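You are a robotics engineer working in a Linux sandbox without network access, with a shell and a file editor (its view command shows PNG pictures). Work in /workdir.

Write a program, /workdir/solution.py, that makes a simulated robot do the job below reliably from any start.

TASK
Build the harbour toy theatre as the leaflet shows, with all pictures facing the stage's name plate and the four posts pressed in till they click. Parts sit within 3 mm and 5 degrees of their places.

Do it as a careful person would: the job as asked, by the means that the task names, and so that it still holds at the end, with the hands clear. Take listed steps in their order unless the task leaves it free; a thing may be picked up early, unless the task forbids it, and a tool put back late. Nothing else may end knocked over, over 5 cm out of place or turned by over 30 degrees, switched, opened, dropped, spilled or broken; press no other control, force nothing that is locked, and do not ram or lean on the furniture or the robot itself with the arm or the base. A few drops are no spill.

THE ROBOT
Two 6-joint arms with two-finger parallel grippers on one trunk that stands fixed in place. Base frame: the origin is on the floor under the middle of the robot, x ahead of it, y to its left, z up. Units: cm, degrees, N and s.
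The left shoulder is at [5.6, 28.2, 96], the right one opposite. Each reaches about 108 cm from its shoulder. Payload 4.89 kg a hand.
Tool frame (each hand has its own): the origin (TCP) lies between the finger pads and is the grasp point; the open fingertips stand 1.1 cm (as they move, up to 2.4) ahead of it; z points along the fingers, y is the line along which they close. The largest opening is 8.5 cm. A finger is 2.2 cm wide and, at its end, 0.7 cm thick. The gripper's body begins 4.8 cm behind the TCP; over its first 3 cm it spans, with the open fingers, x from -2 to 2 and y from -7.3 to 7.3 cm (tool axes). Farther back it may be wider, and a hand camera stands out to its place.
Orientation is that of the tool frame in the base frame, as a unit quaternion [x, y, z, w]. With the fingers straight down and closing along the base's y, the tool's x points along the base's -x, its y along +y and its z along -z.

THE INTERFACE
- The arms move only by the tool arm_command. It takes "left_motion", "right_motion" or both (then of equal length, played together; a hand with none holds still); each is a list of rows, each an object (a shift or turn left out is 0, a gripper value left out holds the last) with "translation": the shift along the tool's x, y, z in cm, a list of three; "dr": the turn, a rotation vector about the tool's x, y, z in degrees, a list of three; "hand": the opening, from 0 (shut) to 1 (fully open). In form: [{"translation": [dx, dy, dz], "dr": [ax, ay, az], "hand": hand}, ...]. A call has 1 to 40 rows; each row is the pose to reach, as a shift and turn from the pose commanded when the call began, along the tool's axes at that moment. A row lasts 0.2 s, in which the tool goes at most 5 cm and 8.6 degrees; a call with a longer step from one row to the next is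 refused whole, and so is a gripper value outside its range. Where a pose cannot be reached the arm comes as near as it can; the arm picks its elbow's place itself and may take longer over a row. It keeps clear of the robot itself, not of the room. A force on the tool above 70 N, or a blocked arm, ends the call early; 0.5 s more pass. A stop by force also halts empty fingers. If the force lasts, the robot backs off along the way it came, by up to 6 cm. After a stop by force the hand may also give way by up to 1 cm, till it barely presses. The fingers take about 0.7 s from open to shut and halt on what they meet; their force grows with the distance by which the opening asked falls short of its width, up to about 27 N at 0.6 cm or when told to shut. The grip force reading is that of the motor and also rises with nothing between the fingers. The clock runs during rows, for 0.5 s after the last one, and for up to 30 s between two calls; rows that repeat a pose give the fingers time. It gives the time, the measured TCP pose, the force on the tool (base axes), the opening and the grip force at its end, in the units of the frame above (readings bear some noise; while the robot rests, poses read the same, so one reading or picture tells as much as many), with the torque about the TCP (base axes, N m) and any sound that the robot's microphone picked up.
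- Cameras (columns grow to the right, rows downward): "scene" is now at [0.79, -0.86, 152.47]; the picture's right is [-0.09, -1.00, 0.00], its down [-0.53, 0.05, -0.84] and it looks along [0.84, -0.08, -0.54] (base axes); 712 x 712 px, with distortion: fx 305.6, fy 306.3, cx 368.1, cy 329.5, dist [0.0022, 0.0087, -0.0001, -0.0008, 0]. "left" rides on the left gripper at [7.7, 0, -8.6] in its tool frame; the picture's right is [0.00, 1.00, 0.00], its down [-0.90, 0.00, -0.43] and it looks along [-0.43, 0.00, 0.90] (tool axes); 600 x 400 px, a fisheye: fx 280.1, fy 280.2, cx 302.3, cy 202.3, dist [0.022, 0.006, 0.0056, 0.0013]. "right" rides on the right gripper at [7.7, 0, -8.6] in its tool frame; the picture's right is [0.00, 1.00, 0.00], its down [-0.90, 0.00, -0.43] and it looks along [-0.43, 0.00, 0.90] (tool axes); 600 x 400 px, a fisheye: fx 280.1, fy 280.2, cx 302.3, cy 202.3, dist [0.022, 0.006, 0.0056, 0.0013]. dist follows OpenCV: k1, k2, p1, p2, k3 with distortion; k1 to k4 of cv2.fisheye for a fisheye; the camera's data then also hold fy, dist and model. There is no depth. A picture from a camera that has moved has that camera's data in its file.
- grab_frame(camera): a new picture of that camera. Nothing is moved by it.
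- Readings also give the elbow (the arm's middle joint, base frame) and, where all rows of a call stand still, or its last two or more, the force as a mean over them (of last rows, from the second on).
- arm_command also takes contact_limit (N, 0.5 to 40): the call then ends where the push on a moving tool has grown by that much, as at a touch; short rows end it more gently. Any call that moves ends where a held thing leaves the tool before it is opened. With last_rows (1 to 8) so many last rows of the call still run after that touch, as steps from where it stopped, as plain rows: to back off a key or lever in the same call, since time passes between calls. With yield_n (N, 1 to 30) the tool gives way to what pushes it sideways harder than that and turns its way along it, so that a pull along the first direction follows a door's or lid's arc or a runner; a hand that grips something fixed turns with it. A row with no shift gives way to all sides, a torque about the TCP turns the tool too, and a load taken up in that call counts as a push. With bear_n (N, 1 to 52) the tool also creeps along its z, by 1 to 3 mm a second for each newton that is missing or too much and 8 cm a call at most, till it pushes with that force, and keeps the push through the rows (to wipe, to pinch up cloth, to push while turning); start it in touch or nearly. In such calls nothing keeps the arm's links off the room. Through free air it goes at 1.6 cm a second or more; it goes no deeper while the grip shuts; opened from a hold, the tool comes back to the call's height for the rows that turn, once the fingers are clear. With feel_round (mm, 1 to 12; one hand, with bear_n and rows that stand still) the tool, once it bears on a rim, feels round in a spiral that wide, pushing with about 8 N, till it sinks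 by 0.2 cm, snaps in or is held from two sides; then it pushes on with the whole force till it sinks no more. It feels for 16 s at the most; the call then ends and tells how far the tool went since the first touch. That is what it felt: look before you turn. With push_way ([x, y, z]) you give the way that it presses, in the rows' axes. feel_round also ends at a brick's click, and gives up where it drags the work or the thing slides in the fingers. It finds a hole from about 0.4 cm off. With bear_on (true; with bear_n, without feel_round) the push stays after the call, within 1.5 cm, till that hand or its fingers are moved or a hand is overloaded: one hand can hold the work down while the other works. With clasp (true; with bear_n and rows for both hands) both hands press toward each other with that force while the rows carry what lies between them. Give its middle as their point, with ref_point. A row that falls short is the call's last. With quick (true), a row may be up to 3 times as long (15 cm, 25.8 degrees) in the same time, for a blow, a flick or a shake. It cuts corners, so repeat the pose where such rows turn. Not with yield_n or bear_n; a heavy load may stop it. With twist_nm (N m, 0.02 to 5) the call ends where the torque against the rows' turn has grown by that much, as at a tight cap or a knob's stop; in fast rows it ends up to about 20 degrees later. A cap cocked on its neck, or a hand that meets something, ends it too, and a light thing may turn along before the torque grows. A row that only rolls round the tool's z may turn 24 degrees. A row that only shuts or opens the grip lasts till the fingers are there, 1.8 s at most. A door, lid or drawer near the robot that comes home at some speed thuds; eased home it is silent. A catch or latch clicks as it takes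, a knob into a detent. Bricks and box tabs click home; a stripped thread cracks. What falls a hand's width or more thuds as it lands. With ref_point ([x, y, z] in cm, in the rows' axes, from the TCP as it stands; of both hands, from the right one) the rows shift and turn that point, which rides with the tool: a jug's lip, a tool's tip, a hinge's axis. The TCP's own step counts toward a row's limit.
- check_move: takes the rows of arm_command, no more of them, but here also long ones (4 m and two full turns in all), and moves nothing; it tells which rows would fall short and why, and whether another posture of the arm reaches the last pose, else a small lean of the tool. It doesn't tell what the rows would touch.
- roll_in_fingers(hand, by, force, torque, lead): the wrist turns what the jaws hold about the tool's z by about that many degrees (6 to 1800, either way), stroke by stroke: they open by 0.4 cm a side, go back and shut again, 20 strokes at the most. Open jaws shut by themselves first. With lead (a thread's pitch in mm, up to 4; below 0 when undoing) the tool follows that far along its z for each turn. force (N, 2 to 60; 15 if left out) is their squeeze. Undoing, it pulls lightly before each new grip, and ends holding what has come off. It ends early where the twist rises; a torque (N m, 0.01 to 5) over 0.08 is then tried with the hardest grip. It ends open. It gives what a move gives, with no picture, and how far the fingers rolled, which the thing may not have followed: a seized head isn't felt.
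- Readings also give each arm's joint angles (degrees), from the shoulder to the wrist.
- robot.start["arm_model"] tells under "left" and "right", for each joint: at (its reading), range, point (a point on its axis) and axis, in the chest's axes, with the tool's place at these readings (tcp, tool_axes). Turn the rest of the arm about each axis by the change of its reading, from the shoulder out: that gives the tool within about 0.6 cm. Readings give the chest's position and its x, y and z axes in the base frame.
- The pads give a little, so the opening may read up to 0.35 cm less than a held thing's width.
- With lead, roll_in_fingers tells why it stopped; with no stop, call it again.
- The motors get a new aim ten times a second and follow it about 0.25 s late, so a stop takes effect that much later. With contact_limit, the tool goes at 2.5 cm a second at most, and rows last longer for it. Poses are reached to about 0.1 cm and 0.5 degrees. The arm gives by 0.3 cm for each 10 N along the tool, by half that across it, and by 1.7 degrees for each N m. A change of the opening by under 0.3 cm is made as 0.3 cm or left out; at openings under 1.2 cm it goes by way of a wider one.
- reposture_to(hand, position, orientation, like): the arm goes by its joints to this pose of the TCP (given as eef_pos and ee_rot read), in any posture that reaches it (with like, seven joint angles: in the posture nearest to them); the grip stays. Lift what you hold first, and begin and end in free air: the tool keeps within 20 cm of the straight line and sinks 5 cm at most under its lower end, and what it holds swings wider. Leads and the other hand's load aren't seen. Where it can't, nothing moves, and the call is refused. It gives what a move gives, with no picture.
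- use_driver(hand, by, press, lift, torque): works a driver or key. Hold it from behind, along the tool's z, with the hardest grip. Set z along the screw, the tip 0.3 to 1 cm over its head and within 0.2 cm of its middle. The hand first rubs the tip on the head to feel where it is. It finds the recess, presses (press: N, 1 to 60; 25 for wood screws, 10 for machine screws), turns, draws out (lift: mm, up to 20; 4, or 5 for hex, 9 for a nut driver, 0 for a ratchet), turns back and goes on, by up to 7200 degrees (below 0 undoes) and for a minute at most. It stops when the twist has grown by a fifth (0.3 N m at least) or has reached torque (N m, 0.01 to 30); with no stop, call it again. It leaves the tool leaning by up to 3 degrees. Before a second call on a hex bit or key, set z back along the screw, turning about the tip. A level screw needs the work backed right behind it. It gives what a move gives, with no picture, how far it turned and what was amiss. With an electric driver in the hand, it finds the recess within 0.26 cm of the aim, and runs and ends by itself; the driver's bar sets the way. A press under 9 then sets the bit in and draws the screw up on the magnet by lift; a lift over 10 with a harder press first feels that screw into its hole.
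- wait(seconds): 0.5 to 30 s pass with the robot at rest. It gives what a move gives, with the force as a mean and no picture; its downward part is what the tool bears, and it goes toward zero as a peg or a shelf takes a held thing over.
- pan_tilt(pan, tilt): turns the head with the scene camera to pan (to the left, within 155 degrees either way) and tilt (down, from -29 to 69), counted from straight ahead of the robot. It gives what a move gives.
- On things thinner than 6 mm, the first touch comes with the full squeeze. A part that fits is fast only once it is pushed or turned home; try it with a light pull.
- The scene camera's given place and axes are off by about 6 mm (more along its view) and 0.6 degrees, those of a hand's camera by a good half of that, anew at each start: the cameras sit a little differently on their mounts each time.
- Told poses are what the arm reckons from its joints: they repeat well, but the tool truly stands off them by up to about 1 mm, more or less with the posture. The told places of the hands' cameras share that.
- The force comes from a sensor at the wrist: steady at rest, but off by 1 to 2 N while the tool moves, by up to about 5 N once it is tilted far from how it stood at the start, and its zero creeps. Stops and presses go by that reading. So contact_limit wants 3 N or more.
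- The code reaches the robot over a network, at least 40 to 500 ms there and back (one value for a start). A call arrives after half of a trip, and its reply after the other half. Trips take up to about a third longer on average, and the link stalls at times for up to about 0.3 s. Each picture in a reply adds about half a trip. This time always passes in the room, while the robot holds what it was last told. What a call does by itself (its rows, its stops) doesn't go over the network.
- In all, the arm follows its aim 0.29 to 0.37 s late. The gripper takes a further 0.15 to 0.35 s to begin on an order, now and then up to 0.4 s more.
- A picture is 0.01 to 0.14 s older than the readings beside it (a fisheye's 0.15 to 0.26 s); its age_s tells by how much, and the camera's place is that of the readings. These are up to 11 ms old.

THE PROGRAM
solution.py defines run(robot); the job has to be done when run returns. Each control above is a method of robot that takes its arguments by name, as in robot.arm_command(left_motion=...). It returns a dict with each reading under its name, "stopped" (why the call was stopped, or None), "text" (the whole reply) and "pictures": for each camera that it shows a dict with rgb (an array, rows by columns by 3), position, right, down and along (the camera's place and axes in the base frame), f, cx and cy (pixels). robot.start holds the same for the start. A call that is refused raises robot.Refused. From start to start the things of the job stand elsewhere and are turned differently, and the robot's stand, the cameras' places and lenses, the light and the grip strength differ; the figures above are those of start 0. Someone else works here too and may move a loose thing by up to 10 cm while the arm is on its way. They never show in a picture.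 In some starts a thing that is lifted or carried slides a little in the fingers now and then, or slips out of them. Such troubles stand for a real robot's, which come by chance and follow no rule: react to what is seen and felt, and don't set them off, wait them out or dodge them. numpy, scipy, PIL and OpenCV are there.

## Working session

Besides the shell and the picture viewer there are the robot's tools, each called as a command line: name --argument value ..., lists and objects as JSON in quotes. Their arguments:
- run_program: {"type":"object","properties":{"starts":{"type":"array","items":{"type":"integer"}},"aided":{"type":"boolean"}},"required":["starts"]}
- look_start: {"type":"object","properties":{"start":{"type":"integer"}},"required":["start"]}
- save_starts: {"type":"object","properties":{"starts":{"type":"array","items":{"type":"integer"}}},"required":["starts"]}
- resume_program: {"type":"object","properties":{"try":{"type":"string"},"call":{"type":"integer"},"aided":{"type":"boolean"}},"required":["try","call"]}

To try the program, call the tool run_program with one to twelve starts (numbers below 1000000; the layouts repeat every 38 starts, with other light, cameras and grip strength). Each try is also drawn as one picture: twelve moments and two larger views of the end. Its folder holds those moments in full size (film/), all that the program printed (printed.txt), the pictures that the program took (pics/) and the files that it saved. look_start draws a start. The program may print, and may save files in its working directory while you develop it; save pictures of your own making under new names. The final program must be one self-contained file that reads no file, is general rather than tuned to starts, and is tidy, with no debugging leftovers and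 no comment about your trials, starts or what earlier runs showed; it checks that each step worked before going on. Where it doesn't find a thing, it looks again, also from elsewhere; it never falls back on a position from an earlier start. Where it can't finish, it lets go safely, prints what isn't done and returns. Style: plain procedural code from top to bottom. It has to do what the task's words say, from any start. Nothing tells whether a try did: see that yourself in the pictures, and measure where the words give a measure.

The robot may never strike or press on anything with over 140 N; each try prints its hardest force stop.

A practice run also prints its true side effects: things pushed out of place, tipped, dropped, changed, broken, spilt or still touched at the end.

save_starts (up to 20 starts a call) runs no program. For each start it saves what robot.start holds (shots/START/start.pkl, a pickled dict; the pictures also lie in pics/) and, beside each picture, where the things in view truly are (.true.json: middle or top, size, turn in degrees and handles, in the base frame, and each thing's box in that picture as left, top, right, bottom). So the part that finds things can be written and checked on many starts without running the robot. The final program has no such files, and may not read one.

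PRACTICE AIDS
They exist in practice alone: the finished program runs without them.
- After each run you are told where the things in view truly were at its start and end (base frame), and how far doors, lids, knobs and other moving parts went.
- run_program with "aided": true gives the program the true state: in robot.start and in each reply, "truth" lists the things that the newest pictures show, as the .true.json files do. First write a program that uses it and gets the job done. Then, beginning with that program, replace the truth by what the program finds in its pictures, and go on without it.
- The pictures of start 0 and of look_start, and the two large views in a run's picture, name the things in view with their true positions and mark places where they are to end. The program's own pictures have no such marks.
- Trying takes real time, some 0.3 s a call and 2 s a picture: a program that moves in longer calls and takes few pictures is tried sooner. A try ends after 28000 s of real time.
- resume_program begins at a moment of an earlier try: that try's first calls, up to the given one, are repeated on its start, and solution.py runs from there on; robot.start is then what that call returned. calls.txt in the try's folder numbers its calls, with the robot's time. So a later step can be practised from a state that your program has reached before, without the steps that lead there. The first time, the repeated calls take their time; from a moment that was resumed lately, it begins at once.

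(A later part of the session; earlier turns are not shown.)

run_program --starts '[129,130,131,132,133,134,135,136,137,138,139,140]'

```text
start 129: the program ran to its end; ended at 1907 s after 619 calls; force stops 0; side effects: none; picture: runs/049_start129/film.png
truly, at the start (base frame, cm): toy theatre stage middle [85.5, -4.7, 75.0], turned -180.0 degrees; low wave flat middle [85.2, 26.5, 76.8], turned -86.0 degrees; sailing boat flat middle [92.2, 27.0, 80.5], turned -86.0 degrees; high wave flat middle [81.8, 26.3, 78.0], turned -86.0 degrees; harbour houses flat middle [88.7, 26.8, 79.9], turned -86.0 degrees; lighthouse hill flat middle [95.7, 27.2, 81.7], turned -86.0 degrees; night sky flat middle [99.2, 27.4, 82.4], turned -86.0 degrees; blue side rail middle [85.7, -33.1, 74.8], turned 87.0 degrees; blue side rail middle [92.1, -28.5, 74.8], turned 91.0 degrees; plain back beam middle [97.0, -33.3, 74.8], turned -88.0 degrees; sunburst front beam middle [102.0, -33.1, 76.6], turned -88.0 degrees; red theatre post middle [81.3, -24.7, 83.7], turned -88.0 degrees; red theatre post middle [81.5, -30.7, 83.7], turned -88.0 degrees; red theatre post middle [81.7, -36.7, 83.7], turned -88.0 degrees; red theatre post middle [81.8, -42.7, 83.7], turned -88.0 degrees; theatre frame tray middle [91.6, -33.4, 74.8], turned -88.0 degrees
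truly, at the end (base frame, cm): toy theatre stage middle [64.4, -2.8, 75.0], turned -179.0 degrees; low wave flat middle [64.4, 2.5, 77.0], turned -179.0 degrees; sailing boat flat middle [64.3, 0.4, 80.7], turned -179.0 degrees; high wave flat middle [64.4, -1.7, 78.2], turned -179.0 degrees; harbour houses flat middle [64.4, -3.8, 80.1], turned -179.0 degrees; lighthouse hill flat middle [64.4, -5.9, 81.9], turned -179.0 degrees; night sky flat middle [64.4, -8.0, 82.6], turned -179.0 degrees; blue side rail middle [74.9, -2.7, 91.5], turned -90.0 degrees; blue side rail middle [53.8, -2.9, 91.5], turned -90.0 degrees; plain back beam middle [64.5, -8.6, 92.4], turned 0.0 degrees; sunburst front beam middle [64.4, 3.0, 94.2], turned -179.0 degrees; red theatre post middle [53.8, 2.9, 84.1], turned 1.0 degrees; red theatre post middle [53.9, -8.7, 84.1], turned 1.0 degrees; red theatre post middle [74.8, 3.1, 84.1], turned 1.0 degrees; red theatre post middle [74.9, -8.5, 84.1], turned 1.0 degrees
Trouble with the sailing boat: the left arm fell short of [ 92.  30. 101.]: stopped in row 6 (left hand): the held thing left the tool; the commanded pose is now the measured one.
Trouble with the harbour houses: the left arm fell short of [89. 25. 89.]: stopped in row 5 (left hand): the held thing left the tool; the commanded pose is now the measured one.
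Trouble with the harbour houses: the left arm fell short of [63. -4. 99.]: stopped in row 12 (left hand): the held thing left the tool; the commanded pose is now the measured one.
The theatre is built.

start 130: the program ran to its end; ended at 1476 s after 540 calls; force stops 0; side effects: none; picture: runs/049_start130/film.png
truly, at the start (base frame, cm): toy theatre stage middle [79.6, -2.2, 75.0], turned 30.0 degrees; low wave flat middle [80.7, 25.3, 76.8], turned -97.0 degrees; sailing boat flat middle [87.6, 24.4, 80.5], turned -97.0 degrees; high wave flat middle [77.2, 25.7, 78.0], turned -97.0 degrees; harbour houses flat middle [84.1, 24.8, 79.9], turned -97.0 degrees; lighthouse hill flat middle [91.1, 23.9, 81.7], turned -97.0 degrees; night sky flat middle [94.6, 23.5, 82.4], turned -97.0 degrees; blue side rail middle [81.9, -30.4, 74.8], turned -94.0 degrees; blue side rail middle [86.7, -34.6, 74.8], turned -92.0 degrees; plain back beam middle [91.7, -32.9, 74.8], turned -93.0 degrees; sunburst front beam middle [96.7, -33.2, 76.6], turned -93.0 degrees; red theatre post middle [76.8, -23.1, 83.7], turned -93.0 degrees; red theatre post middle [76.5, -29.1, 83.7], turned -93.0 degrees; red theatre post middle [76.2, -35.1, 83.7], turned -93.0 degrees; red theatre post middle [75.9, -41.1, 83.7], turned -93.0 degrees; theatre frame tray middle [86.4, -32.6, 74.8], turned -93.0 degrees
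truly, at the end (base frame, cm): toy theatre stage middle [65.1, -2.3, 75.0], turned 30.0 degrees; low wave flat middle [67.8, -6.8, 77.0], turned 30.0 degrees; sailing boat flat middle [66.8, -5.0, 80.7], turned 30.0 degrees; high wave flat middle [65.7, -3.2, 78.2], turned 30.0 degrees; harbour houses flat middle [64.6, -1.4, 80.1], turned 30.0 degrees; lighthouse hill flat middle [63.6, 0.4, 81.9], turned 30.0 degrees; night sky flat middle [62.5, 2.3, 82.6], turned 30.0 degrees; blue side rail middle [56.0, -7.5, 91.5], turned -60.0 degrees; blue side rail middle [74.2, 3.0, 91.5], turned -60.0 degrees; plain back beam middle [62.2, 2.7, 92.4], turned 30.0 degrees; sunburst front beam middle [68.1, -7.3, 94.2], turned 30.0 degrees; red theatre post middle [53.2, -2.5, 84.1], turned 30.0 degrees; red theatre post middle [71.3, 8.0, 84.1], turned 30.0 degrees; red theatre post middle [59.0, -12.6, 84.1], turned 30.0 degrees; red theatre post middle [77.1, -2.0, 84.1], turned 30.0 degrees
The theatre is built.

start 131: the program ran to its end; ended at 1546 s after 551 calls; force stops 0; side effects: none; picture: runs/049_start131/film.png
truly, at the start (base frame, cm): toy theatre stage middle [80.3, 4.5, 75.0], turned 171.0 degrees; low wave flat middle [79.5, 31.2, 76.8], turned -86.0 degrees; sailing boat flat middle [86.5, 31.6, 80.5], turned -86.0 degrees; high wave flat middle [76.0, 30.9, 78.0], turned -86.0 degrees; harbour houses flat middle [83.0, 31.4, 79.9], turned -86.0 degrees; lighthouse hill flat middle [90.0, 31.9, 81.7], turned -86.0 degrees; night sky flat middle [93.5, 32.1, 82.4], turned -86.0 degrees; blue side rail middle [81.8, -26.9, 74.8], turned -94.0 degrees; blue side rail middle [86.6, -31.2, 74.8], turned -92.0 degrees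; plain back beam middle [91.7, -29.4, 74.8], turned -93.0 degrees; sunburst front beam middle [96.7, -29.7, 76.6], turned -93.0 degrees; red theatre post middle [76.7, -19.7, 83.7], turned -93.0 degrees; red theatre post middle [76.5, -25.7, 83.7], turned -93.0 degrees; red theatre post middle [76.2, -31.7, 83.7], turned -93.0 degrees; red theatre post middle [75.9, -37.7, 83.7], turned -93.0 degrees; theatre frame tray middle [86.3, -29.2, 74.8], turned -93.0 degrees
truly, at the end (base frame, cm): toy theatre stage middle [63.6, -1.6, 75.0], turned 171.0 degrees; low wave flat middle [64.5, 3.6, 77.0], turned 171.0 degrees; sailing boat flat middle [64.1, 1.5, 80.7], turned 171.0 degrees; high wave flat middle [63.8, -0.5, 78.2], turned 171.0 degrees; harbour houses flat middle [63.5, -2.6, 80.1], turned 171.0 degrees; lighthouse hill flat middle [63.1, -4.7, 81.9], turned 171.0 degrees; night sky flat middle [62.8, -6.8, 82.6], turned 171.0 degrees; blue side rail middle [74.0, -3.3, 91.5], turned 81.0 degrees; blue side rail middle [53.3, 0.0, 91.5], turned 81.0 degrees; plain back beam middle [62.7, -7.4, 92.4], turned -9.0 degrees; sunburst front beam middle [64.5, 4.1, 94.2], turned 171.0 degrees; red theatre post middle [54.1, 5.8, 84.1], turned -9.0 degrees; red theatre post middle [52.4, -5.7, 84.1], turned -9.0 degrees; red theatre post middle [74.9, 2.5, 84.1], turned 162.0 degrees; red theatre post middle [73.1, -8.9, 84.1], turned -9.0 degrees
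The theatre is built.

start 132: the program ran to its end; ended at 1431 s after 545 calls; force stops 0; side effects: none; picture: runs/049_start132/film.png
truly, at the start (base frame, cm): toy theatre stage middle [82.8, -2.0, 75.0], turned 4.0 degrees; low wave flat middle [80.1, 24.8, 76.8], turned -88.0 degrees; sailing boat flat middle [87.1, 25.1, 80.5], turned -88.0 degrees; high wave flat middle [76.6, 24.7, 78.0], turned -88.0 degrees; harbour houses flat middle [83.6, 24.9, 79.9], turned -88.0 degrees; lighthouse hill flat middle [90.6, 25.2, 81.7], turned -88.0 degrees; night sky flat middle [94.1, 25.3, 82.4], turned -88.0 degrees; blue side rail middle [81.9, -39.1, 74.8], turned 92.0 degrees; blue side rail middle [86.9, -35.5, 74.8], turned -89.0 degrees; plain back beam middle [91.9, -33.5, 74.8], turned -90.0 degrees; sunburst front beam middle [96.9, -33.5, 76.6], turned -90.0 degrees; red theatre post middle [76.5, -24.5, 83.7], turned -90.0 degrees; red theatre post middle [76.5, -30.5, 83.7], turned -90.0 degrees; red theatre post middle [76.5, -36.5, 83.7], turned -90.0 degrees; red theatre post middle [76.5, -42.5, 83.7], turned -90.0 degrees; scenery holder middle [85.3, 25.0, 74.9], turned -88.0 degrees
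truly, at the end (base frame, cm): toy theatre stage middle [64.9, -3.2, 75.0], turned 3.0 degrees; low wave flat middle [65.2, -8.4, 77.0], turned 3.0 degrees; sailing boat flat middle [65.2, -6.3, 80.7], turned 4.0 degrees; high wave flat middle [65.0, -4.2, 78.2], turned 4.0 degrees; harbour houses flat middle [64.8, -2.1, 80.1], turned 3.0 degrees; lighthouse hill flat middle [64.8, 0.0, 81.9], turned 3.0 degrees; night sky flat middle [64.6, 2.1, 82.6], turned 3.0 degrees; blue side rail middle [54.5, -3.9, 91.5], turned -86.0 degrees; blue side rail middle [75.4, -2.6, 91.5], turned 94.0 degrees; plain back beam middle [64.7, 2.6, 92.4], turned 4.0 degrees; sunburst front beam middle [65.4, -9.0, 94.2], turned 4.0 degrees; red theatre post middle [54.1, 2.0, 84.1], turned 3.0 degrees; red theatre post middle [54.8, -9.6, 84.1], turned 1.0 degrees; red theatre post middle [75.1, 3.3, 84.1], turned 4.0 degrees; red theatre post middle [75.8, -8.3, 84.1], turned 4.0 degrees
The theatre is built.

start 133: the program ran to its end; ended at 1432 s after 521 calls; force stops 0; side effects: none; picture: runs/049_start133/film.png
truly, at the start (base frame, cm): toy theatre stage middle [82.4, 4.0, 75.0], turned 180.0 degrees; low wave flat middle [79.9, 27.2, 76.8], turned -94.0 degrees; sailing boat flat middle [86.9, 26.7, 80.5], turned -94.0 degrees; high wave flat middle [76.4, 27.5, 78.0], turned -94.0 degrees; harbour houses flat middle [83.4, 26.9, 79.9], turned -94.0 degrees; lighthouse hill flat middle [90.4, 26.4, 81.7], turned -94.0 degrees; night sky flat middle [93.9, 26.1, 82.4], turned -94.0 degrees; blue side rail middle [81.9, -31.5, 74.8], turned -91.0 degrees; blue side rail middle [86.9, -35.5, 74.8], turned -89.0 degrees; plain back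 beam middle [91.9, -33.5, 74.8], turned -90.0 degrees; sunburst front beam middle [96.9, -33.5, 76.6], turned -90.0 degrees; red theatre post middle [76.5, -24.5, 83.7], turned -90.0 degrees; red theatre post middle [76.5, -30.5, 83.7], turned -90.0 degrees; red theatre post middle [76.5, -36.5, 83.7], turned -90.0 degrees; red theatre post middle [76.5, -42.5, 83.7], turned -90.0 degrees; scenery holder middle [85.2, 26.8, 74.9], turned -94.0 degrees
truly, at the end (base frame, cm): toy theatre stage middle [64.4, -2.5, 75.0], turned 179.0 degrees; low wave flat middle [64.5, 2.7, 77.0], turned 180.0 degrees; sailing boat flat middle [64.4, 0.6, 80.7], turned 179.0 degrees; high wave flat middle [64.5, -1.5, 78.2], turned 179.0 degrees; harbour houses flat middle [64.4, -3.6, 80.1], turned 179.0 degrees; lighthouse hill flat middle [64.4, -5.7, 81.9], turned 180.0 degrees; night sky flat middle [64.3, -7.8, 82.6], turned 180.0 degrees; blue side rail middle [74.9, -2.7, 91.5], turned 90.0 degrees; blue side rail middle [54.0, -2.4, 91.5], turned 89.0 degrees; plain back beam middle [64.4, -8.3, 92.4], turned 0.0 degrees; sunburst front beam middle [64.5, 3.2, 94.2], turned 180.0 degrees; red theatre post middle [54.0, 3.4, 84.1], turned -8.0 degrees; red theatre post middle [53.9, -8.2, 84.1], turned -1.0 degrees; red theatre post middle [75.0, 3.2, 84.1], turned -1.0 degrees; red theatre post middle [74.9, -8.4, 84.1], turned 0.0 degrees
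The theatre is built.

start 134: the program ran to its end; ended at 1960 s after 586 calls; force stops 0; side effects: none; picture: runs/049_start134/film.png
truly, at the start (base frame, cm): toy theatre stage middle [85.8, 3.3, 75.0], turned -174.0 degrees; low wave flat middle [84.9, 28.6, 76.8], turned -90.0 degrees; sailing boat flat middle [91.9, 28.6, 80.5], turned -90.0 degrees; high wave flat middle [81.4, 28.6, 78.0], turned -90.0 degrees; harbour houses flat middle [88.4, 28.6, 79.9], turned -90.0 degrees; lighthouse hill flat middle [95.4, 28.6, 81.7], turned -90.0 degrees; night sky flat middle [98.9, 28.6, 82.4], turned -90.0 degrees; blue side rail middle [87.0, -29.5, 74.8], turned -99.0 degrees; blue side rail middle [91.4, -34.2, 74.8], turned -97.0 degrees; plain back beam middle [96.6, -32.9, 74.8], turned -98.0 degrees; sunburst front beam middle [101.6, -33.5, 76.6], turned -98.0 degrees; red theatre post middle [82.6, -21.8, 83.7], turned -98.0 degrees; red theatre post middle [81.8, -27.8, 83.7], turned -98.0 degrees; red theatre post middle [80.9, -33.7, 83.7], turned -98.0 degrees; red theatre post middle [80.1, -39.7, 83.7], turned -98.0 degrees; scenery holder middle [90.1, 28.6, 74.9], turned -90.0 degrees
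truly, at the end (base frame, cm): toy theatre stage middle [64.3, -2.3, 75.0], turned -174.0 degrees; low wave flat middle [63.7, 3.0, 77.0], turned -174.0 degrees; sailing boat flat middle [63.9, 0.9, 80.7], turned -174.0 degrees; high wave flat middle [64.1, -1.2, 78.2], turned -174.0 degrees; harbour houses flat middle [64.4, -3.3, 80.1], turned -174.0 degrees; lighthouse hill flat middle [64.5, -5.4, 81.9], turned -174.0 degrees; night sky flat middle [64.8, -7.5, 82.6], turned -174.0 degrees; blue side rail middle [74.7, -1.2, 91.5], turned 96.0 degrees; blue side rail middle [53.8, -3.3, 91.5], turned 95.0 degrees; plain back beam middle [64.9, -8.1, 92.4], turned 6.0 degrees; sunburst front beam middle [63.7, 3.6, 94.2], turned -174.0 degrees; red theatre post middle [53.3, 2.5, 84.1], turned 6.0 degrees; red theatre post middle [54.4, -9.1, 84.1], turned 6.0 degrees; red theatre post middle [74.2, 4.5, 84.1], turned 6.0 degrees; red theatre post middle [75.3, -7.0, 84.1], turned 5.0 degrees
Trouble with the sailing boat: the left arm fell short of [ 92.  31. 101.]: stopped in row 6 (left hand): the held thing left the tool; the commanded pose is now the measured one.
The theatre is built.

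start 135: the program ran to its end; ended at 1632 s after 542 calls; force stops 0; side effects: none; picture: runs/049_start135/film.png
truly, at the start (base frame, cm): toy theatre stage middle [82.9, -2.9, 75.0], turned -175.0 degrees; low wave flat middle [80.2, 20.3, 76.8], turned -85.0 degrees; sailing boat flat middle [87.2, 20.9, 80.5], turned -85.0 degrees; high wave flat middle [76.7, 19.9, 78.0], turned -85.0 degrees; harbour houses flat middle [83.7, 20.6, 79.9], turned -85.0 degrees; lighthouse hill flat middle [90.7, 21.2, 81.7], turned -85.0 degrees; night sky flat middle [94.2, 21.5, 82.4], turned -85.0 degrees; blue side rail middle [81.6, -29.6, 74.8], turned -89.0 degrees; blue side rail middle [88.1, -35.3, 74.8], turned 93.0 degrees; plain back beam middle [91.6, -31.3, 74.8], turned -88.0 degrees; sunburst front beam middle [96.6, -31.1, 76.6], turned -88.0 degrees; red theatre post middle [76.0, -22.7, 83.7], turned -88.0 degrees; red theatre post middle [76.2, -28.7, 83.7], turned -88.0 degrees; red theatre post middle [76.3, -34.7, 83.7], turned -88.0 degrees; red theatre post middle [76.5, -40.7, 83.7], turned -88.0 degrees; theatre frame tray middle [86.2, -31.4, 74.8], turned -88.0 degrees
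truly, at the end (base frame, cm): toy theatre stage middle [64.4, -3.2, 75.0], turned -175.0 degrees; low wave flat middle [63.9, 2.0, 77.0], turned -175.0 degrees; sailing boat flat middle [64.2, 0.0, 80.7], turned -175.0 degrees; high wave flat middle [64.4, -2.1, 78.2], turned -175.0 degrees; harbour houses flat middle [64.6, -4.2, 80.1], turned -175.0 degrees; lighthouse hill flat middle [64.7, -6.3, 81.9], turned -175.0 degrees; night sky flat middle [65.0, -8.4, 82.6], turned -175.0 degrees; blue side rail middle [74.9, -2.3, 91.5], turned 96.0 degrees; blue side rail middle [53.9, -4.2, 91.5], turned -85.0 degrees; plain back beam middle [65.0, -9.0, 92.4], turned 5.0 degrees; sunburst front beam middle [63.9, 2.7, 94.2], turned -175.0 degrees; red theatre post middle [53.4, 1.6, 84.1], turned 7.0 degrees; red theatre post middle [54.5, -9.9, 84.1], turned 5.0 degrees; red theatre post middle [74.3, 3.6, 84.1], turned 5.0 degrees; red theatre post middle [75.4, -8.0, 84.1], turned 6.0 degrees
The theatre is built.

start 136: the program ran to its end; ended at 1424 s after 531 calls; force stops 0; side effects: none; picture: runs/049_start136/film.png
truly, at the start (base frame, cm): toy theatre stage middle [80.9, -4.6, 75.0], turned 14.0 degrees; low wave flat middle [80.8, 24.6, 76.8], turned -81.0 degrees; sailing boat flat middle [87.7, 25.8, 80.5], turned -81.0 degrees; high wave flat middle [77.4, 24.1, 78.0], turned -81.0 degrees; harbour houses flat middle [84.3, 25.2, 79.9], turned -81.0 degrees; lighthouse hill flat middle [91.2, 26.3, 81.7], turned -81.0 degrees; night sky flat middle [94.6, 26.9, 82.4], turned -81.0 degrees; blue side rail middle [81.9, -31.5, 74.8], turned -91.0 degrees; blue side rail middle [86.9, -35.5, 74.8], turned -89.0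 degrees; plain back beam middle [91.9, -33.5, 74.8], turned -90.0 degrees; sunburst front beam middle [96.9, -33.5, 76.6], turned -90.0 degrees; red theatre post middle [76.5, -24.5, 83.7], turned -90.0 degrees; red theatre post middle [76.5, -30.5, 83.7], turned -90.0 degrees; red theatre post middle [76.5, -36.5, 83.7], turned -90.0 degrees; red theatre post middle [76.5, -42.5, 83.7], turned -90.0 degrees; scenery holder middle [86.0, 25.5, 74.9], turned -81.0 degrees
truly, at the end (base frame, cm): toy theatre stage middle [64.2, -2.9, 75.0], turned 14.0 degrees; low wave flat middle [65.4, -8.0, 77.0], turned 14.0 degrees; sailing boat flat middle [64.9, -6.0, 80.7], turned 14.0 degrees; high wave flat middle [64.5, -3.9, 78.2], turned 14.0 degrees; harbour houses flat middle [64.0, -1.9, 80.1], turned 14.0 degrees; lighthouse hill flat middle [63.4, 0.1, 81.9], turned 14.0 degrees; night sky flat middle [62.9, 2.2, 82.6], turned 14.0 degrees; blue side rail middle [54.0, -5.4, 91.5], turned 104.0 degrees; blue side rail middle [74.3, -0.5, 91.5], turned 104.0 degrees; plain back beam middle [62.9, 2.8, 92.4], turned 13.0 degrees; sunburst front beam middle [65.6, -8.5, 94.2], turned 14.0 degrees; red theatre post middle [52.6, 0.3, 84.1], turned 6.0 degrees; red theatre post middle [73.0, 5.2, 84.1], turned 13.0 degrees; red theatre post middle [55.3, -11.0, 84.1], turned 13.0 degrees; red theatre post middle [75.7, -6.1, 84.1], turned 14.0 degrees
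The theatre is built.

start 137: the program ran to its end; ended at 1534 s after 548 calls; force stops 0; side effects: none; picture: runs/049_start137/film.png
truly, at the start (base frame, cm): toy theatre stage middle [87.0, -2.4, 75.0], turned -9.0 degrees; low wave flat middle [80.8, 24.5, 76.8], turned -112.0 degrees; sailing boat flat middle [87.2, 21.8, 80.5], turned -112.0 degrees; high wave flat middle [77.5, 25.8, 78.0], turned -112.0 degrees; harbour houses flat middle [84.0, 23.2, 79.9], turned -112.0 degrees; lighthouse hill flat middle [90.5, 20.5, 81.7], turned -112.0 degrees; night sky flat middle [93.7, 19.2, 82.4], turned -112.0 degrees; blue side rail middle [81.9, -31.5, 74.8], turned -91.0 degrees; blue side rail middle [86.9, -35.5, 74.8], turned -89.0 degrees; plain back beam middle [91.9, -33.5, 74.8], turned -90.0 degrees; sunburst front beam middle [96.9, -33.5, 76.6], turned -90.0 degrees; red theatre post middle [76.5, -24.5, 83.7], turned -90.0 degrees; red theatre post middle [76.5, -30.5, 83.7], turned -90.0 degrees; red theatre post middle [76.5, -36.5, 83.7], turned -90.0 degrees; red theatre post middle [76.5, -42.5, 83.7], turned -90.0 degrees; scenery holder middle [85.6, 22.5, 74.9], turned -112.0 degrees
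truly, at the end (base frame, cm): toy theatre stage middle [65.3, -3.1, 75.0], turned -10.0 degrees; low wave flat middle [64.4, -8.2, 77.0], turned -10.0 degrees; sailing boat flat middle [64.8, -6.2, 80.7], turned -10.0 degrees; high wave flat middle [65.2, -4.1, 78.2], turned -10.0 degrees; harbour houses flat middle [65.4, -2.0, 80.1], turned -10.0 degrees; lighthouse hill flat middle [65.8, 0.0, 81.9], turned -10.0 degrees; night sky flat middle [66.2, 2.1, 82.6], turned -10.0 degrees; blue side rail middle [55.0, -1.3, 91.5], turned 80.0 degrees; blue side rail middle [75.6, -4.8, 91.5], turned 80.0 degrees; plain back beam middle [66.3, 2.6, 92.4], turned -10.0 degrees; sunburst front beam middle [64.3, -8.8, 94.2], turned -10.0 degrees; red theatre post middle [55.9, 4.5, 84.1], turned -2.0 degrees; red theatre post middle [54.0, -7.0, 84.1], turned -10.0 degrees; red theatre post middle [76.6, 0.8, 84.1], turned 170.0 degrees; red theatre post middle [74.6, -10.6, 84.1], turned -10.0 degrees
The theatre is built.

start 138: the program ran to its end; ended at 1491 s after 554 calls; force stops 0; side effects: none; picture: runs/049_start138/film.png
truly, at the start (base frame, cm): toy theatre stage middle [91.6, -1.0, 75.0], turned -89.0 degrees; low wave flat middle [80.5, 25.4, 76.8], turned -82.0 degrees; sailing boat flat middle [87.4, 26.4, 80.5], turned -82.0 degrees; high wave flat middle [77.0, 24.9, 78.0], turned -82.0 degrees; harbour houses flat middle [83.9, 25.9, 79.9], turned -82.0 degrees; lighthouse hill flat middle [90.9, 26.9, 81.7], turned -82.0 degrees; night sky flat middle [94.3, 27.3, 82.4], turned -82.0 degrees; blue side rail middle [79.9, -30.8, 74.8], turned -88.0 degrees; blue side rail middle [86.9, -35.5, 74.8], turned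 -89.0 degrees; plain back beam middle [91.9, -33.5, 74.8], turned -90.0 degrees; sunburst front beam middle [96.9, -33.5, 76.6], turned -90.0 degrees; red theatre post middle [76.5, -24.5, 83.7], turned -90.0 degrees; red theatre post middle [76.5, -30.5, 83.7], turned -90.0 degrees; red theatre post middle [76.5, -36.5, 83.7], turned -90.0 degrees; red theatre post middle [76.5, -42.5, 83.7], turned -90.0 degrees; theatre frame tray middle [86.5, -33.5, 74.8], turned -90.0 degrees
truly, at the end (base frame, cm): toy theatre stage middle [64.5, -3.2, 75.0], turned -87.0 degrees; low wave flat middle [59.3, -3.5, 77.0], turned -87.0 degrees; sailing boat flat middle [61.4, -3.3, 80.7], turned -87.0 degrees; high wave flat middle [63.5, -3.3, 78.2], turned -87.0 degrees; harbour houses flat middle [65.6, -3.1, 80.1], turned -87.0 degrees; lighthouse hill flat middle [67.7, -3.1, 81.9], turned -87.0 degrees; night sky flat middle [69.8, -2.8, 82.6], turned -87.0 degrees; blue side rail middle [63.9, 7.3, 91.5], turned 3.0 degrees; blue side rail middle [65.2, -13.6, 91.5], turned 3.0 degrees; plain back beam middle [70.4, -2.9, 92.4], turned 93.0 degrees; sunburst front beam middle [58.7, -3.5, 94.2], turned -87.0 degrees; red theatre post middle [58.2, 7.0, 84.1], turned -93.0 degrees; red theatre post middle [69.7, 7.6, 84.1], turned -89.0 degrees; red theatre post middle [59.3, -14.0, 84.1], turned 93.0 degrees; red theatre post middle [70.9, -13.4, 84.1], turned 93.0 degrees
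The theatre is built.

start 139: the program ran to its end; ended at 1645 s after 585 calls; force stops 0; side effects: none; picture: runs/049_start139/film.png
truly, at the start (base frame, cm): toy theatre stage middle [81.9, 3.2, 75.0], turned -8.0 degrees; low wave flat middle [85.3, 32.5, 76.8], turned -97.0 degrees; sailing boat flat middle [92.2, 31.7, 80.5], turned -97.0 degrees; high wave flat middle [81.8, 32.9, 78.0], turned -97.0 degrees; harbour houses flat middle [88.7, 32.1, 79.9], turned -97.0 degrees; lighthouse hill flat middle [95.7, 31.2, 81.7], turned -97.0 degrees; night sky flat middle [99.2, 30.8, 82.4], turned -97.0 degrees; blue side rail middle [86.8, -26.8, 74.8], turned -96.0 degrees; blue side rail middle [91.4, -31.2, 74.8], turned -94.0 degrees; plain back beam middle [96.6, -29.6, 74.8], turned -95.0 degrees; sunburst front beam middle [101.6, -30.1, 76.6], turned -95.0 degrees; red theatre post middle [82.0, -19.4, 83.7], turned -95.0 degrees; red theatre post middle [81.5, -25.4, 83.7], turned -95.0 degrees; red theatre post middle [81.0, -31.4, 83.7], turned -95.0 degrees; red theatre post middle [80.5, -37.4, 83.7], turned -95.0 degrees; scenery holder middle [90.5, 31.9, 74.9], turned -97.0 degrees
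truly, at the end (base frame, cm): toy theatre stage middle [64.8, -2.7, 75.0], turned -8.0 degrees; low wave flat middle [64.0, -7.9, 77.0], turned -8.0 degrees; sailing boat flat middle [64.4, -5.8, 80.7], turned -8.0 degrees; high wave flat middle [64.7, -3.7, 78.2], turned -8.0 degrees; harbour houses flat middle [64.9, -1.7, 80.1], turned -8.0 degrees; lighthouse hill flat middle [65.2, 0.4, 81.9], turned -8.0 degrees; night sky flat middle [65.5, 2.5, 82.6], turned -8.0 degrees; blue side rail middle [54.4, -1.3, 91.5], turned 82.0 degrees; blue side rail middle [75.1, -4.3, 91.5], turned 82.0 degrees; plain back beam middle [65.7, 3.1, 92.4], turned -8.0 degrees; sunburst front beam middle [64.0, -8.4, 94.2], turned -8.0 degrees; red theatre post middle [55.2, 4.5, 84.1], turned -8.0 degrees; red theatre post middle [53.5, -6.9, 84.1], turned -9.0 degrees; red theatre post middle [76.0, 1.5, 84.1], turned 171.0 degrees; red theatre post middle [74.3, -9.9, 84.1], turned -8.0 degrees
Trouble with the harbour houses: the left arm fell short of [67. -2. 99.]: stopped in row 14 (left hand): the held thing left the tool; the commanded pose is now the measured one.
The theatre is built.

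start 140: the program ran to its end; ended at 1405 s after 526 calls; force stops 0; side effects: none; picture: runs/049_start140/film.png
truly, at the start (base frame, cm): toy theatre stage middle [88.8, -1.7, 75.0], turned 2.0 degrees; low wave flat middle [79.9, 24.5, 76.8], turned -75.0 degrees; sailing boat flat middle [86.7, 26.3, 80.5], turned -75.0 degrees; high wave flat middle [76.5, 23.6, 78.0], turned -75.0 degrees; harbour houses flat middle [83.3, 25.4, 79.9], turned -75.0 degrees; lighthouse hill flat middle [90.1, 27.2, 81.7], turned -75.0 degrees; night sky flat middle [93.4, 28.2, 82.4], turned -75.0 degrees; blue side rail middle [81.5, -29.7, 74.8], turned -83.0 degrees; blue side rail middle [87.0, -32.9, 74.8], turned -81.0 degrees; plain back beam middle [91.6, -30.3, 74.8], turned -82.0 degrees; sunburst front beam middle [96.6, -29.6, 76.6], turned -82.0 degrees; red theatre post middle [75.2, -23.5, 83.7], turned -82.0 degrees; red theatre post middle [76.0, -29.4, 83.7], turned -82.0 degrees; red theatre post middle [76.8, -35.4, 83.7], turned -82.0 degrees; red theatre post middle [77.6, -41.3, 83.7], turned -82.0 degrees; scenery holder middle [85.0, 25.9, 74.9], turned -75.0 degrees
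truly, at the end (base frame, cm): toy theatre stage middle [65.2, -2.8, 75.0], turned 0.0 degrees; low wave flat middle [65.1, -8.1, 77.0], turned 0.0 degrees; sailing boat flat middle [65.2, -6.0, 80.7], turned 0.0 degrees; high wave flat middle [65.2, -3.9, 78.2], turned 0.0 degrees; harbour houses flat middle [65.1, -1.8, 80.1], turned 0.0 degrees; lighthouse hill flat middle [65.2, 0.3, 81.9], turned 0.0 degrees; night sky flat middle [65.2, 2.4, 82.6], turned 0.0 degrees; blue side rail middle [54.7, -2.9, 91.5], turned 90.0 degrees; blue side rail middle [75.6, -2.7, 91.5], turned 90.0 degrees; plain back beam middle [65.1, 3.0, 92.4], turned 0.0 degrees; sunburst front beam middle [65.2, -8.6, 94.2], turned 0.0 degrees; red theatre post middle [54.6, 2.9, 84.1], turned 0.0 degrees; red theatre post middle [54.7, -8.7, 84.1], turned 1.0 degrees; red theatre post middle [75.6, 3.0, 84.1], turned 1.0 degrees; red theatre post middle [75.7, -8.6, 84.1], turned 0.0 degrees
The theatre is built.
```

```bash
cd /workdir && cat dev/endchk.py && python dev/endchk.py <<'EOF'
129: 64.4 -2.8 -179|64.4 2.5 77.0 -179;64.3 0.4 80.7 -179;64.4 -1.7 78.2 -179;64.4 -3.8 80.1 -179;64.4 -5.9 81.9 -179;64.4 -8.0 82.6 -179;74.9 -2.7 91.5 -90;53.8 -2.9 91.5 -90;64.5 -8.6 92.4 0;64.4 3.0 94.2 -179;53.8 2.9 84.1 1;53.9 -8.7 84.1 1;74.8 3.1 84.1 1;74.9 -8.5 84.1 1
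130: 65.1 -2.3 30|67.8 -6.8 77.0 30;66.8 -5.0 80.7 30;65.7 -3.2 78.2 30;64.6 -1.4 80.1 30;63.6 0.4 81.9 30;62.5 2.3 82.6 30;56.0 -7.5 91.5 -60;74.2 3.0 91.5 -60;62.2 2.7 92.4 30;68.1 -7.3 94.2 30;53.2 -2.5 84.1 30;71.3 8.0 84.1 30;59.0 -12.6 84.1 30;77.1 -2.0 84.1 30
131: 63.6 -1.6 171|64.5 3.6 77.0 171;64.1 1.5 80.7 171;63.8 -0.5 78.2 171;63.5 -2.6 80.1 171;63.1 -4.7 81.9 171;62.8 -6.8 82.6 171;74.0 -3.3 91.5 81;53.3 0.0 91.5 81;62.7 -7.4 92.4 -9;64.5 4.1 94.2 171;54.1 5.8 84.1 -9;52.4 -5.7 84.1 -9;74.9 2.5 84.1 162;73.1 -8.9 84.1 -9
132: 64.9 -3.2 3|65.2 -8.4 77.0 3;65.2 -6.3 80.7 4;65.0 -4.2 78.2 4;64.8 -2.1 80.1 3;64.8 0.0 81.9 3;64.6 2.1 82.6 3;54.5 -3.9 91.5 -86;75.4 -2.6 91.5 94;64.7 2.6 92.4 4;65.4 -9.0 94.2 4;54.1 2.0 84.1 3;54.8 -9.6 84.1 1;75.1 3.3 84.1 4;75.8 -8.3 84.1 4
133: 64.4 -2.5 179|64.5 2.7 77.0 180;64.4 0.6 80.7 179;64.5 -1.5 78.2 179;64.4 -3.6 80.1 179;64.4 -5.7 81.9 180;64.3 -7.8 82.6 180;74.9 -2.7 91.5 90;54.0 -2.4 91.5 89;64.4 -8.3 92.4 0;64.5 3.2 94.2 180;54.0 3.4 84.1 -8;53.9 -8.2 84.1 -1;75.0 3.2 84.1 -1;74.9 -8.4 84.1 0
134: 64.3 -2.3 -174|63.7 3.0 77.0 -174;63.9 0.9 80.7 -174;64.1 -1.2 78.2 -174;64.4 -3.3 80.1 -174;64.5 -5.4 81.9 -174;64.8 -7.5 82.6 -174;74.7 -1.2 91.5 96;53.8 -3.3 91.5 95;64.9 -8.1 92.4 6;63.7 3.6 94.2 -174;53.3 2.5 84.1 6;54.4 -9.1 84.1 6;74.2 4.5 84.1 6;75.3 -7.0 84.1 5
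135: 64.4 -3.2 -175|63.9 2.0 77.0 -175;64.2 0.0 80.7 -175;64.4 -2.1 78.2 -175;64.6 -4.2 80.1 -175;64.7 -6.3 81.9 -175;65.0 -8.4 82.6 -175;74.9 -2.3 91.5 96;53.9 -4.2 91.5 -85;65.0 -9.0 92.4 5;63.9 2.7 94.2 -175;53.4 1.6 84.1 7;54.5 -9.9 84.1 5;74.3 3.6 84.1 5;75.4 -8.0 84.1 6
136: 64.2 -2.9 14|65.4 -8.0 77.0 14;64.9 -6.0 80.7 14;64.5 -3.9 78.2 14;64.0 -1.9 80.1 14;63.4 0.1 81.9 14;62.9 2.2 82.6 14;54.0 -5.4 91.5 104;74.3 -0.5 91.5 104;62.9 2.8 92.4 13;65.6 -8.5 94.2 14;52.6 0.3 84.1 6;73.0 5.2 84.1 13;55.3 -11.0 84.1 13;75.7 -6.1 84.1 14
137: 65.3 -3.1 -10|64.4 -8.2 77.0 -10;64.8 -6.2 80.7 -10;65.2 -4.1 78.2 -10;65.4 -2.0 80.1 -10;65.8 0.0 81.9 -10;66.2 2.1 82.6 -10;55.0 -1.3 91.5 80;75.6 -4.8 91.5 80;66.3 2.6 92.4 -10;64.3 -8.8 94.2 -10;55.9 4.5 84.1 -2;54.0 -7.0 84.1 -10;76.6 0.8 84.1 170;74.6 -10.6 84.1 -10
138: 64.5 -3.2 -87|59.3 -3.5 77.0 -87;61.4 -3.3 80.7 -87;63.5 -3.3 78.2 -87;65.6 -3.1 80.1 -87;67.7 -3.1 81.9 -87;69.8 -2.8 82.6 -87;63.9 7.3 91.5 3;65.2 -13.6 91.5 3;70.4 -2.9 92.4 93;58.7 -3.5 94.2 -87;58.2 7.0 84.1 -93;69.7 7.6 84.1 -89;59.3 -14.0 84.1 93;70.9 -13.4 84.1 93
139: 64.8 -2.7 -8|64.0 -7.9 77.0 -8;64.4 -5.8 80.7 -8;64.7 -3.7 78.2 -8;64.9 -1.7 80.1 -8;65.2 0.4 81.9 -8;65.5 2.5 82.6 -8;54.4 -1.3 91.5 82;75.1 -4.3 91.5 82;65.7 3.1 92.4 -8;64.0 -8.4 94.2 -8;55.2 4.5 84.1 -8;53.5 -6.9 84.1 -9;76.0 1.5 84.1 171;74.3 -9.9 84.1 -8
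140: 65.2 -2.8 0|65.1 -8.1 77.0 0;65.2 -6.0 80.7 0;65.2 -3.9 78.2 0;65.1 -1.8 80.1 0;65.2 0.3 81.9 0;65.2 2.4 82.6 0;54.7 -2.9 91.5 90;75.6 -2.7 91.5 90;65.1 3.0 92.4 0;65.2 -8.6 94.2 0;54.6 2.9 84.1 0;54.7 -8.7 84.1 1;75.6 3.0 84.1 1;75.7 -8.6 84.1 0
EOF
```

```text
# usage: rows "start: sx sy syaw | x y z yaw ; ..." in the order of the run's reply
import sys,numpy as np
Z=[77.0,80.7,78.2,80.1,81.9,82.6,91.5,91.5,92.4,94.2]+[84.1]*4
for l in sys.stdin:
    if ':' not in l: continue
    n,r=l.split(':'); s,ps=r.split('|'); sx,sy,sa=map(float,s.split()); ps=[list(map(float,p.split())) for p in ps.split(';')]
    c,si=np.cos(np.radians(sa)),np.sin(np.radians(sa)); E=[];A=[];used=set()
    for i,(x,y,z,a) in enumerate(ps):
        u,v=c*(x-sx)+si*(y-sy),-si*(x-sx)+c*(y-sy)
        g,per,off=((0,(i-2.5)*2.1),360,0) if i<6 else ((10.5*np.sign(u),0),180,90) if i<8 else ((0,5.8),180,0) if i==8 else ((0,-5.8),360,0) if i==9 else ((10.5*np.sign(u),5.8*np.sign(v)),1e-3,0)
        used.add(g); E.append(np.linalg.norm([u-g[0],v-g[1],z-Z[i]])); A.append(abs((a-sa-off+per/2)%per-per/2))
    print(n,len(used),'places; worst mm',round(10*max(E),1),'part',int(np.argmax(E)),'worst deg',round(max(A),1))
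129 14 places; worst mm 1.3 part 11 worst deg 1.0
130 14 places; worst mm 1.3 part 1 worst deg 0.0
131 14 places; worst mm 0.8 part 7 worst deg 0.0
132 14 places; worst mm 2.0 part 9 worst deg 1.0
133 14 places; worst mm 1.3 part 13 worst deg 1.0
134 14 places; worst mm 1.4 part 10 worst deg 1.0
135 14 places; worst mm 1.5 part 5 worst deg 1.0
136 14 places; worst mm 1.7 part 7 worst deg 1.0
137 14 places; worst mm 1.3 part 7 worst deg 0.0
138 14 places; worst mm 1.7 part 7 worst deg 0.0
139 14 places; worst mm 1.7 part 7 worst deg 0.0
140 14 places; worst mm 1.4 part 7 worst deg 0.0
```

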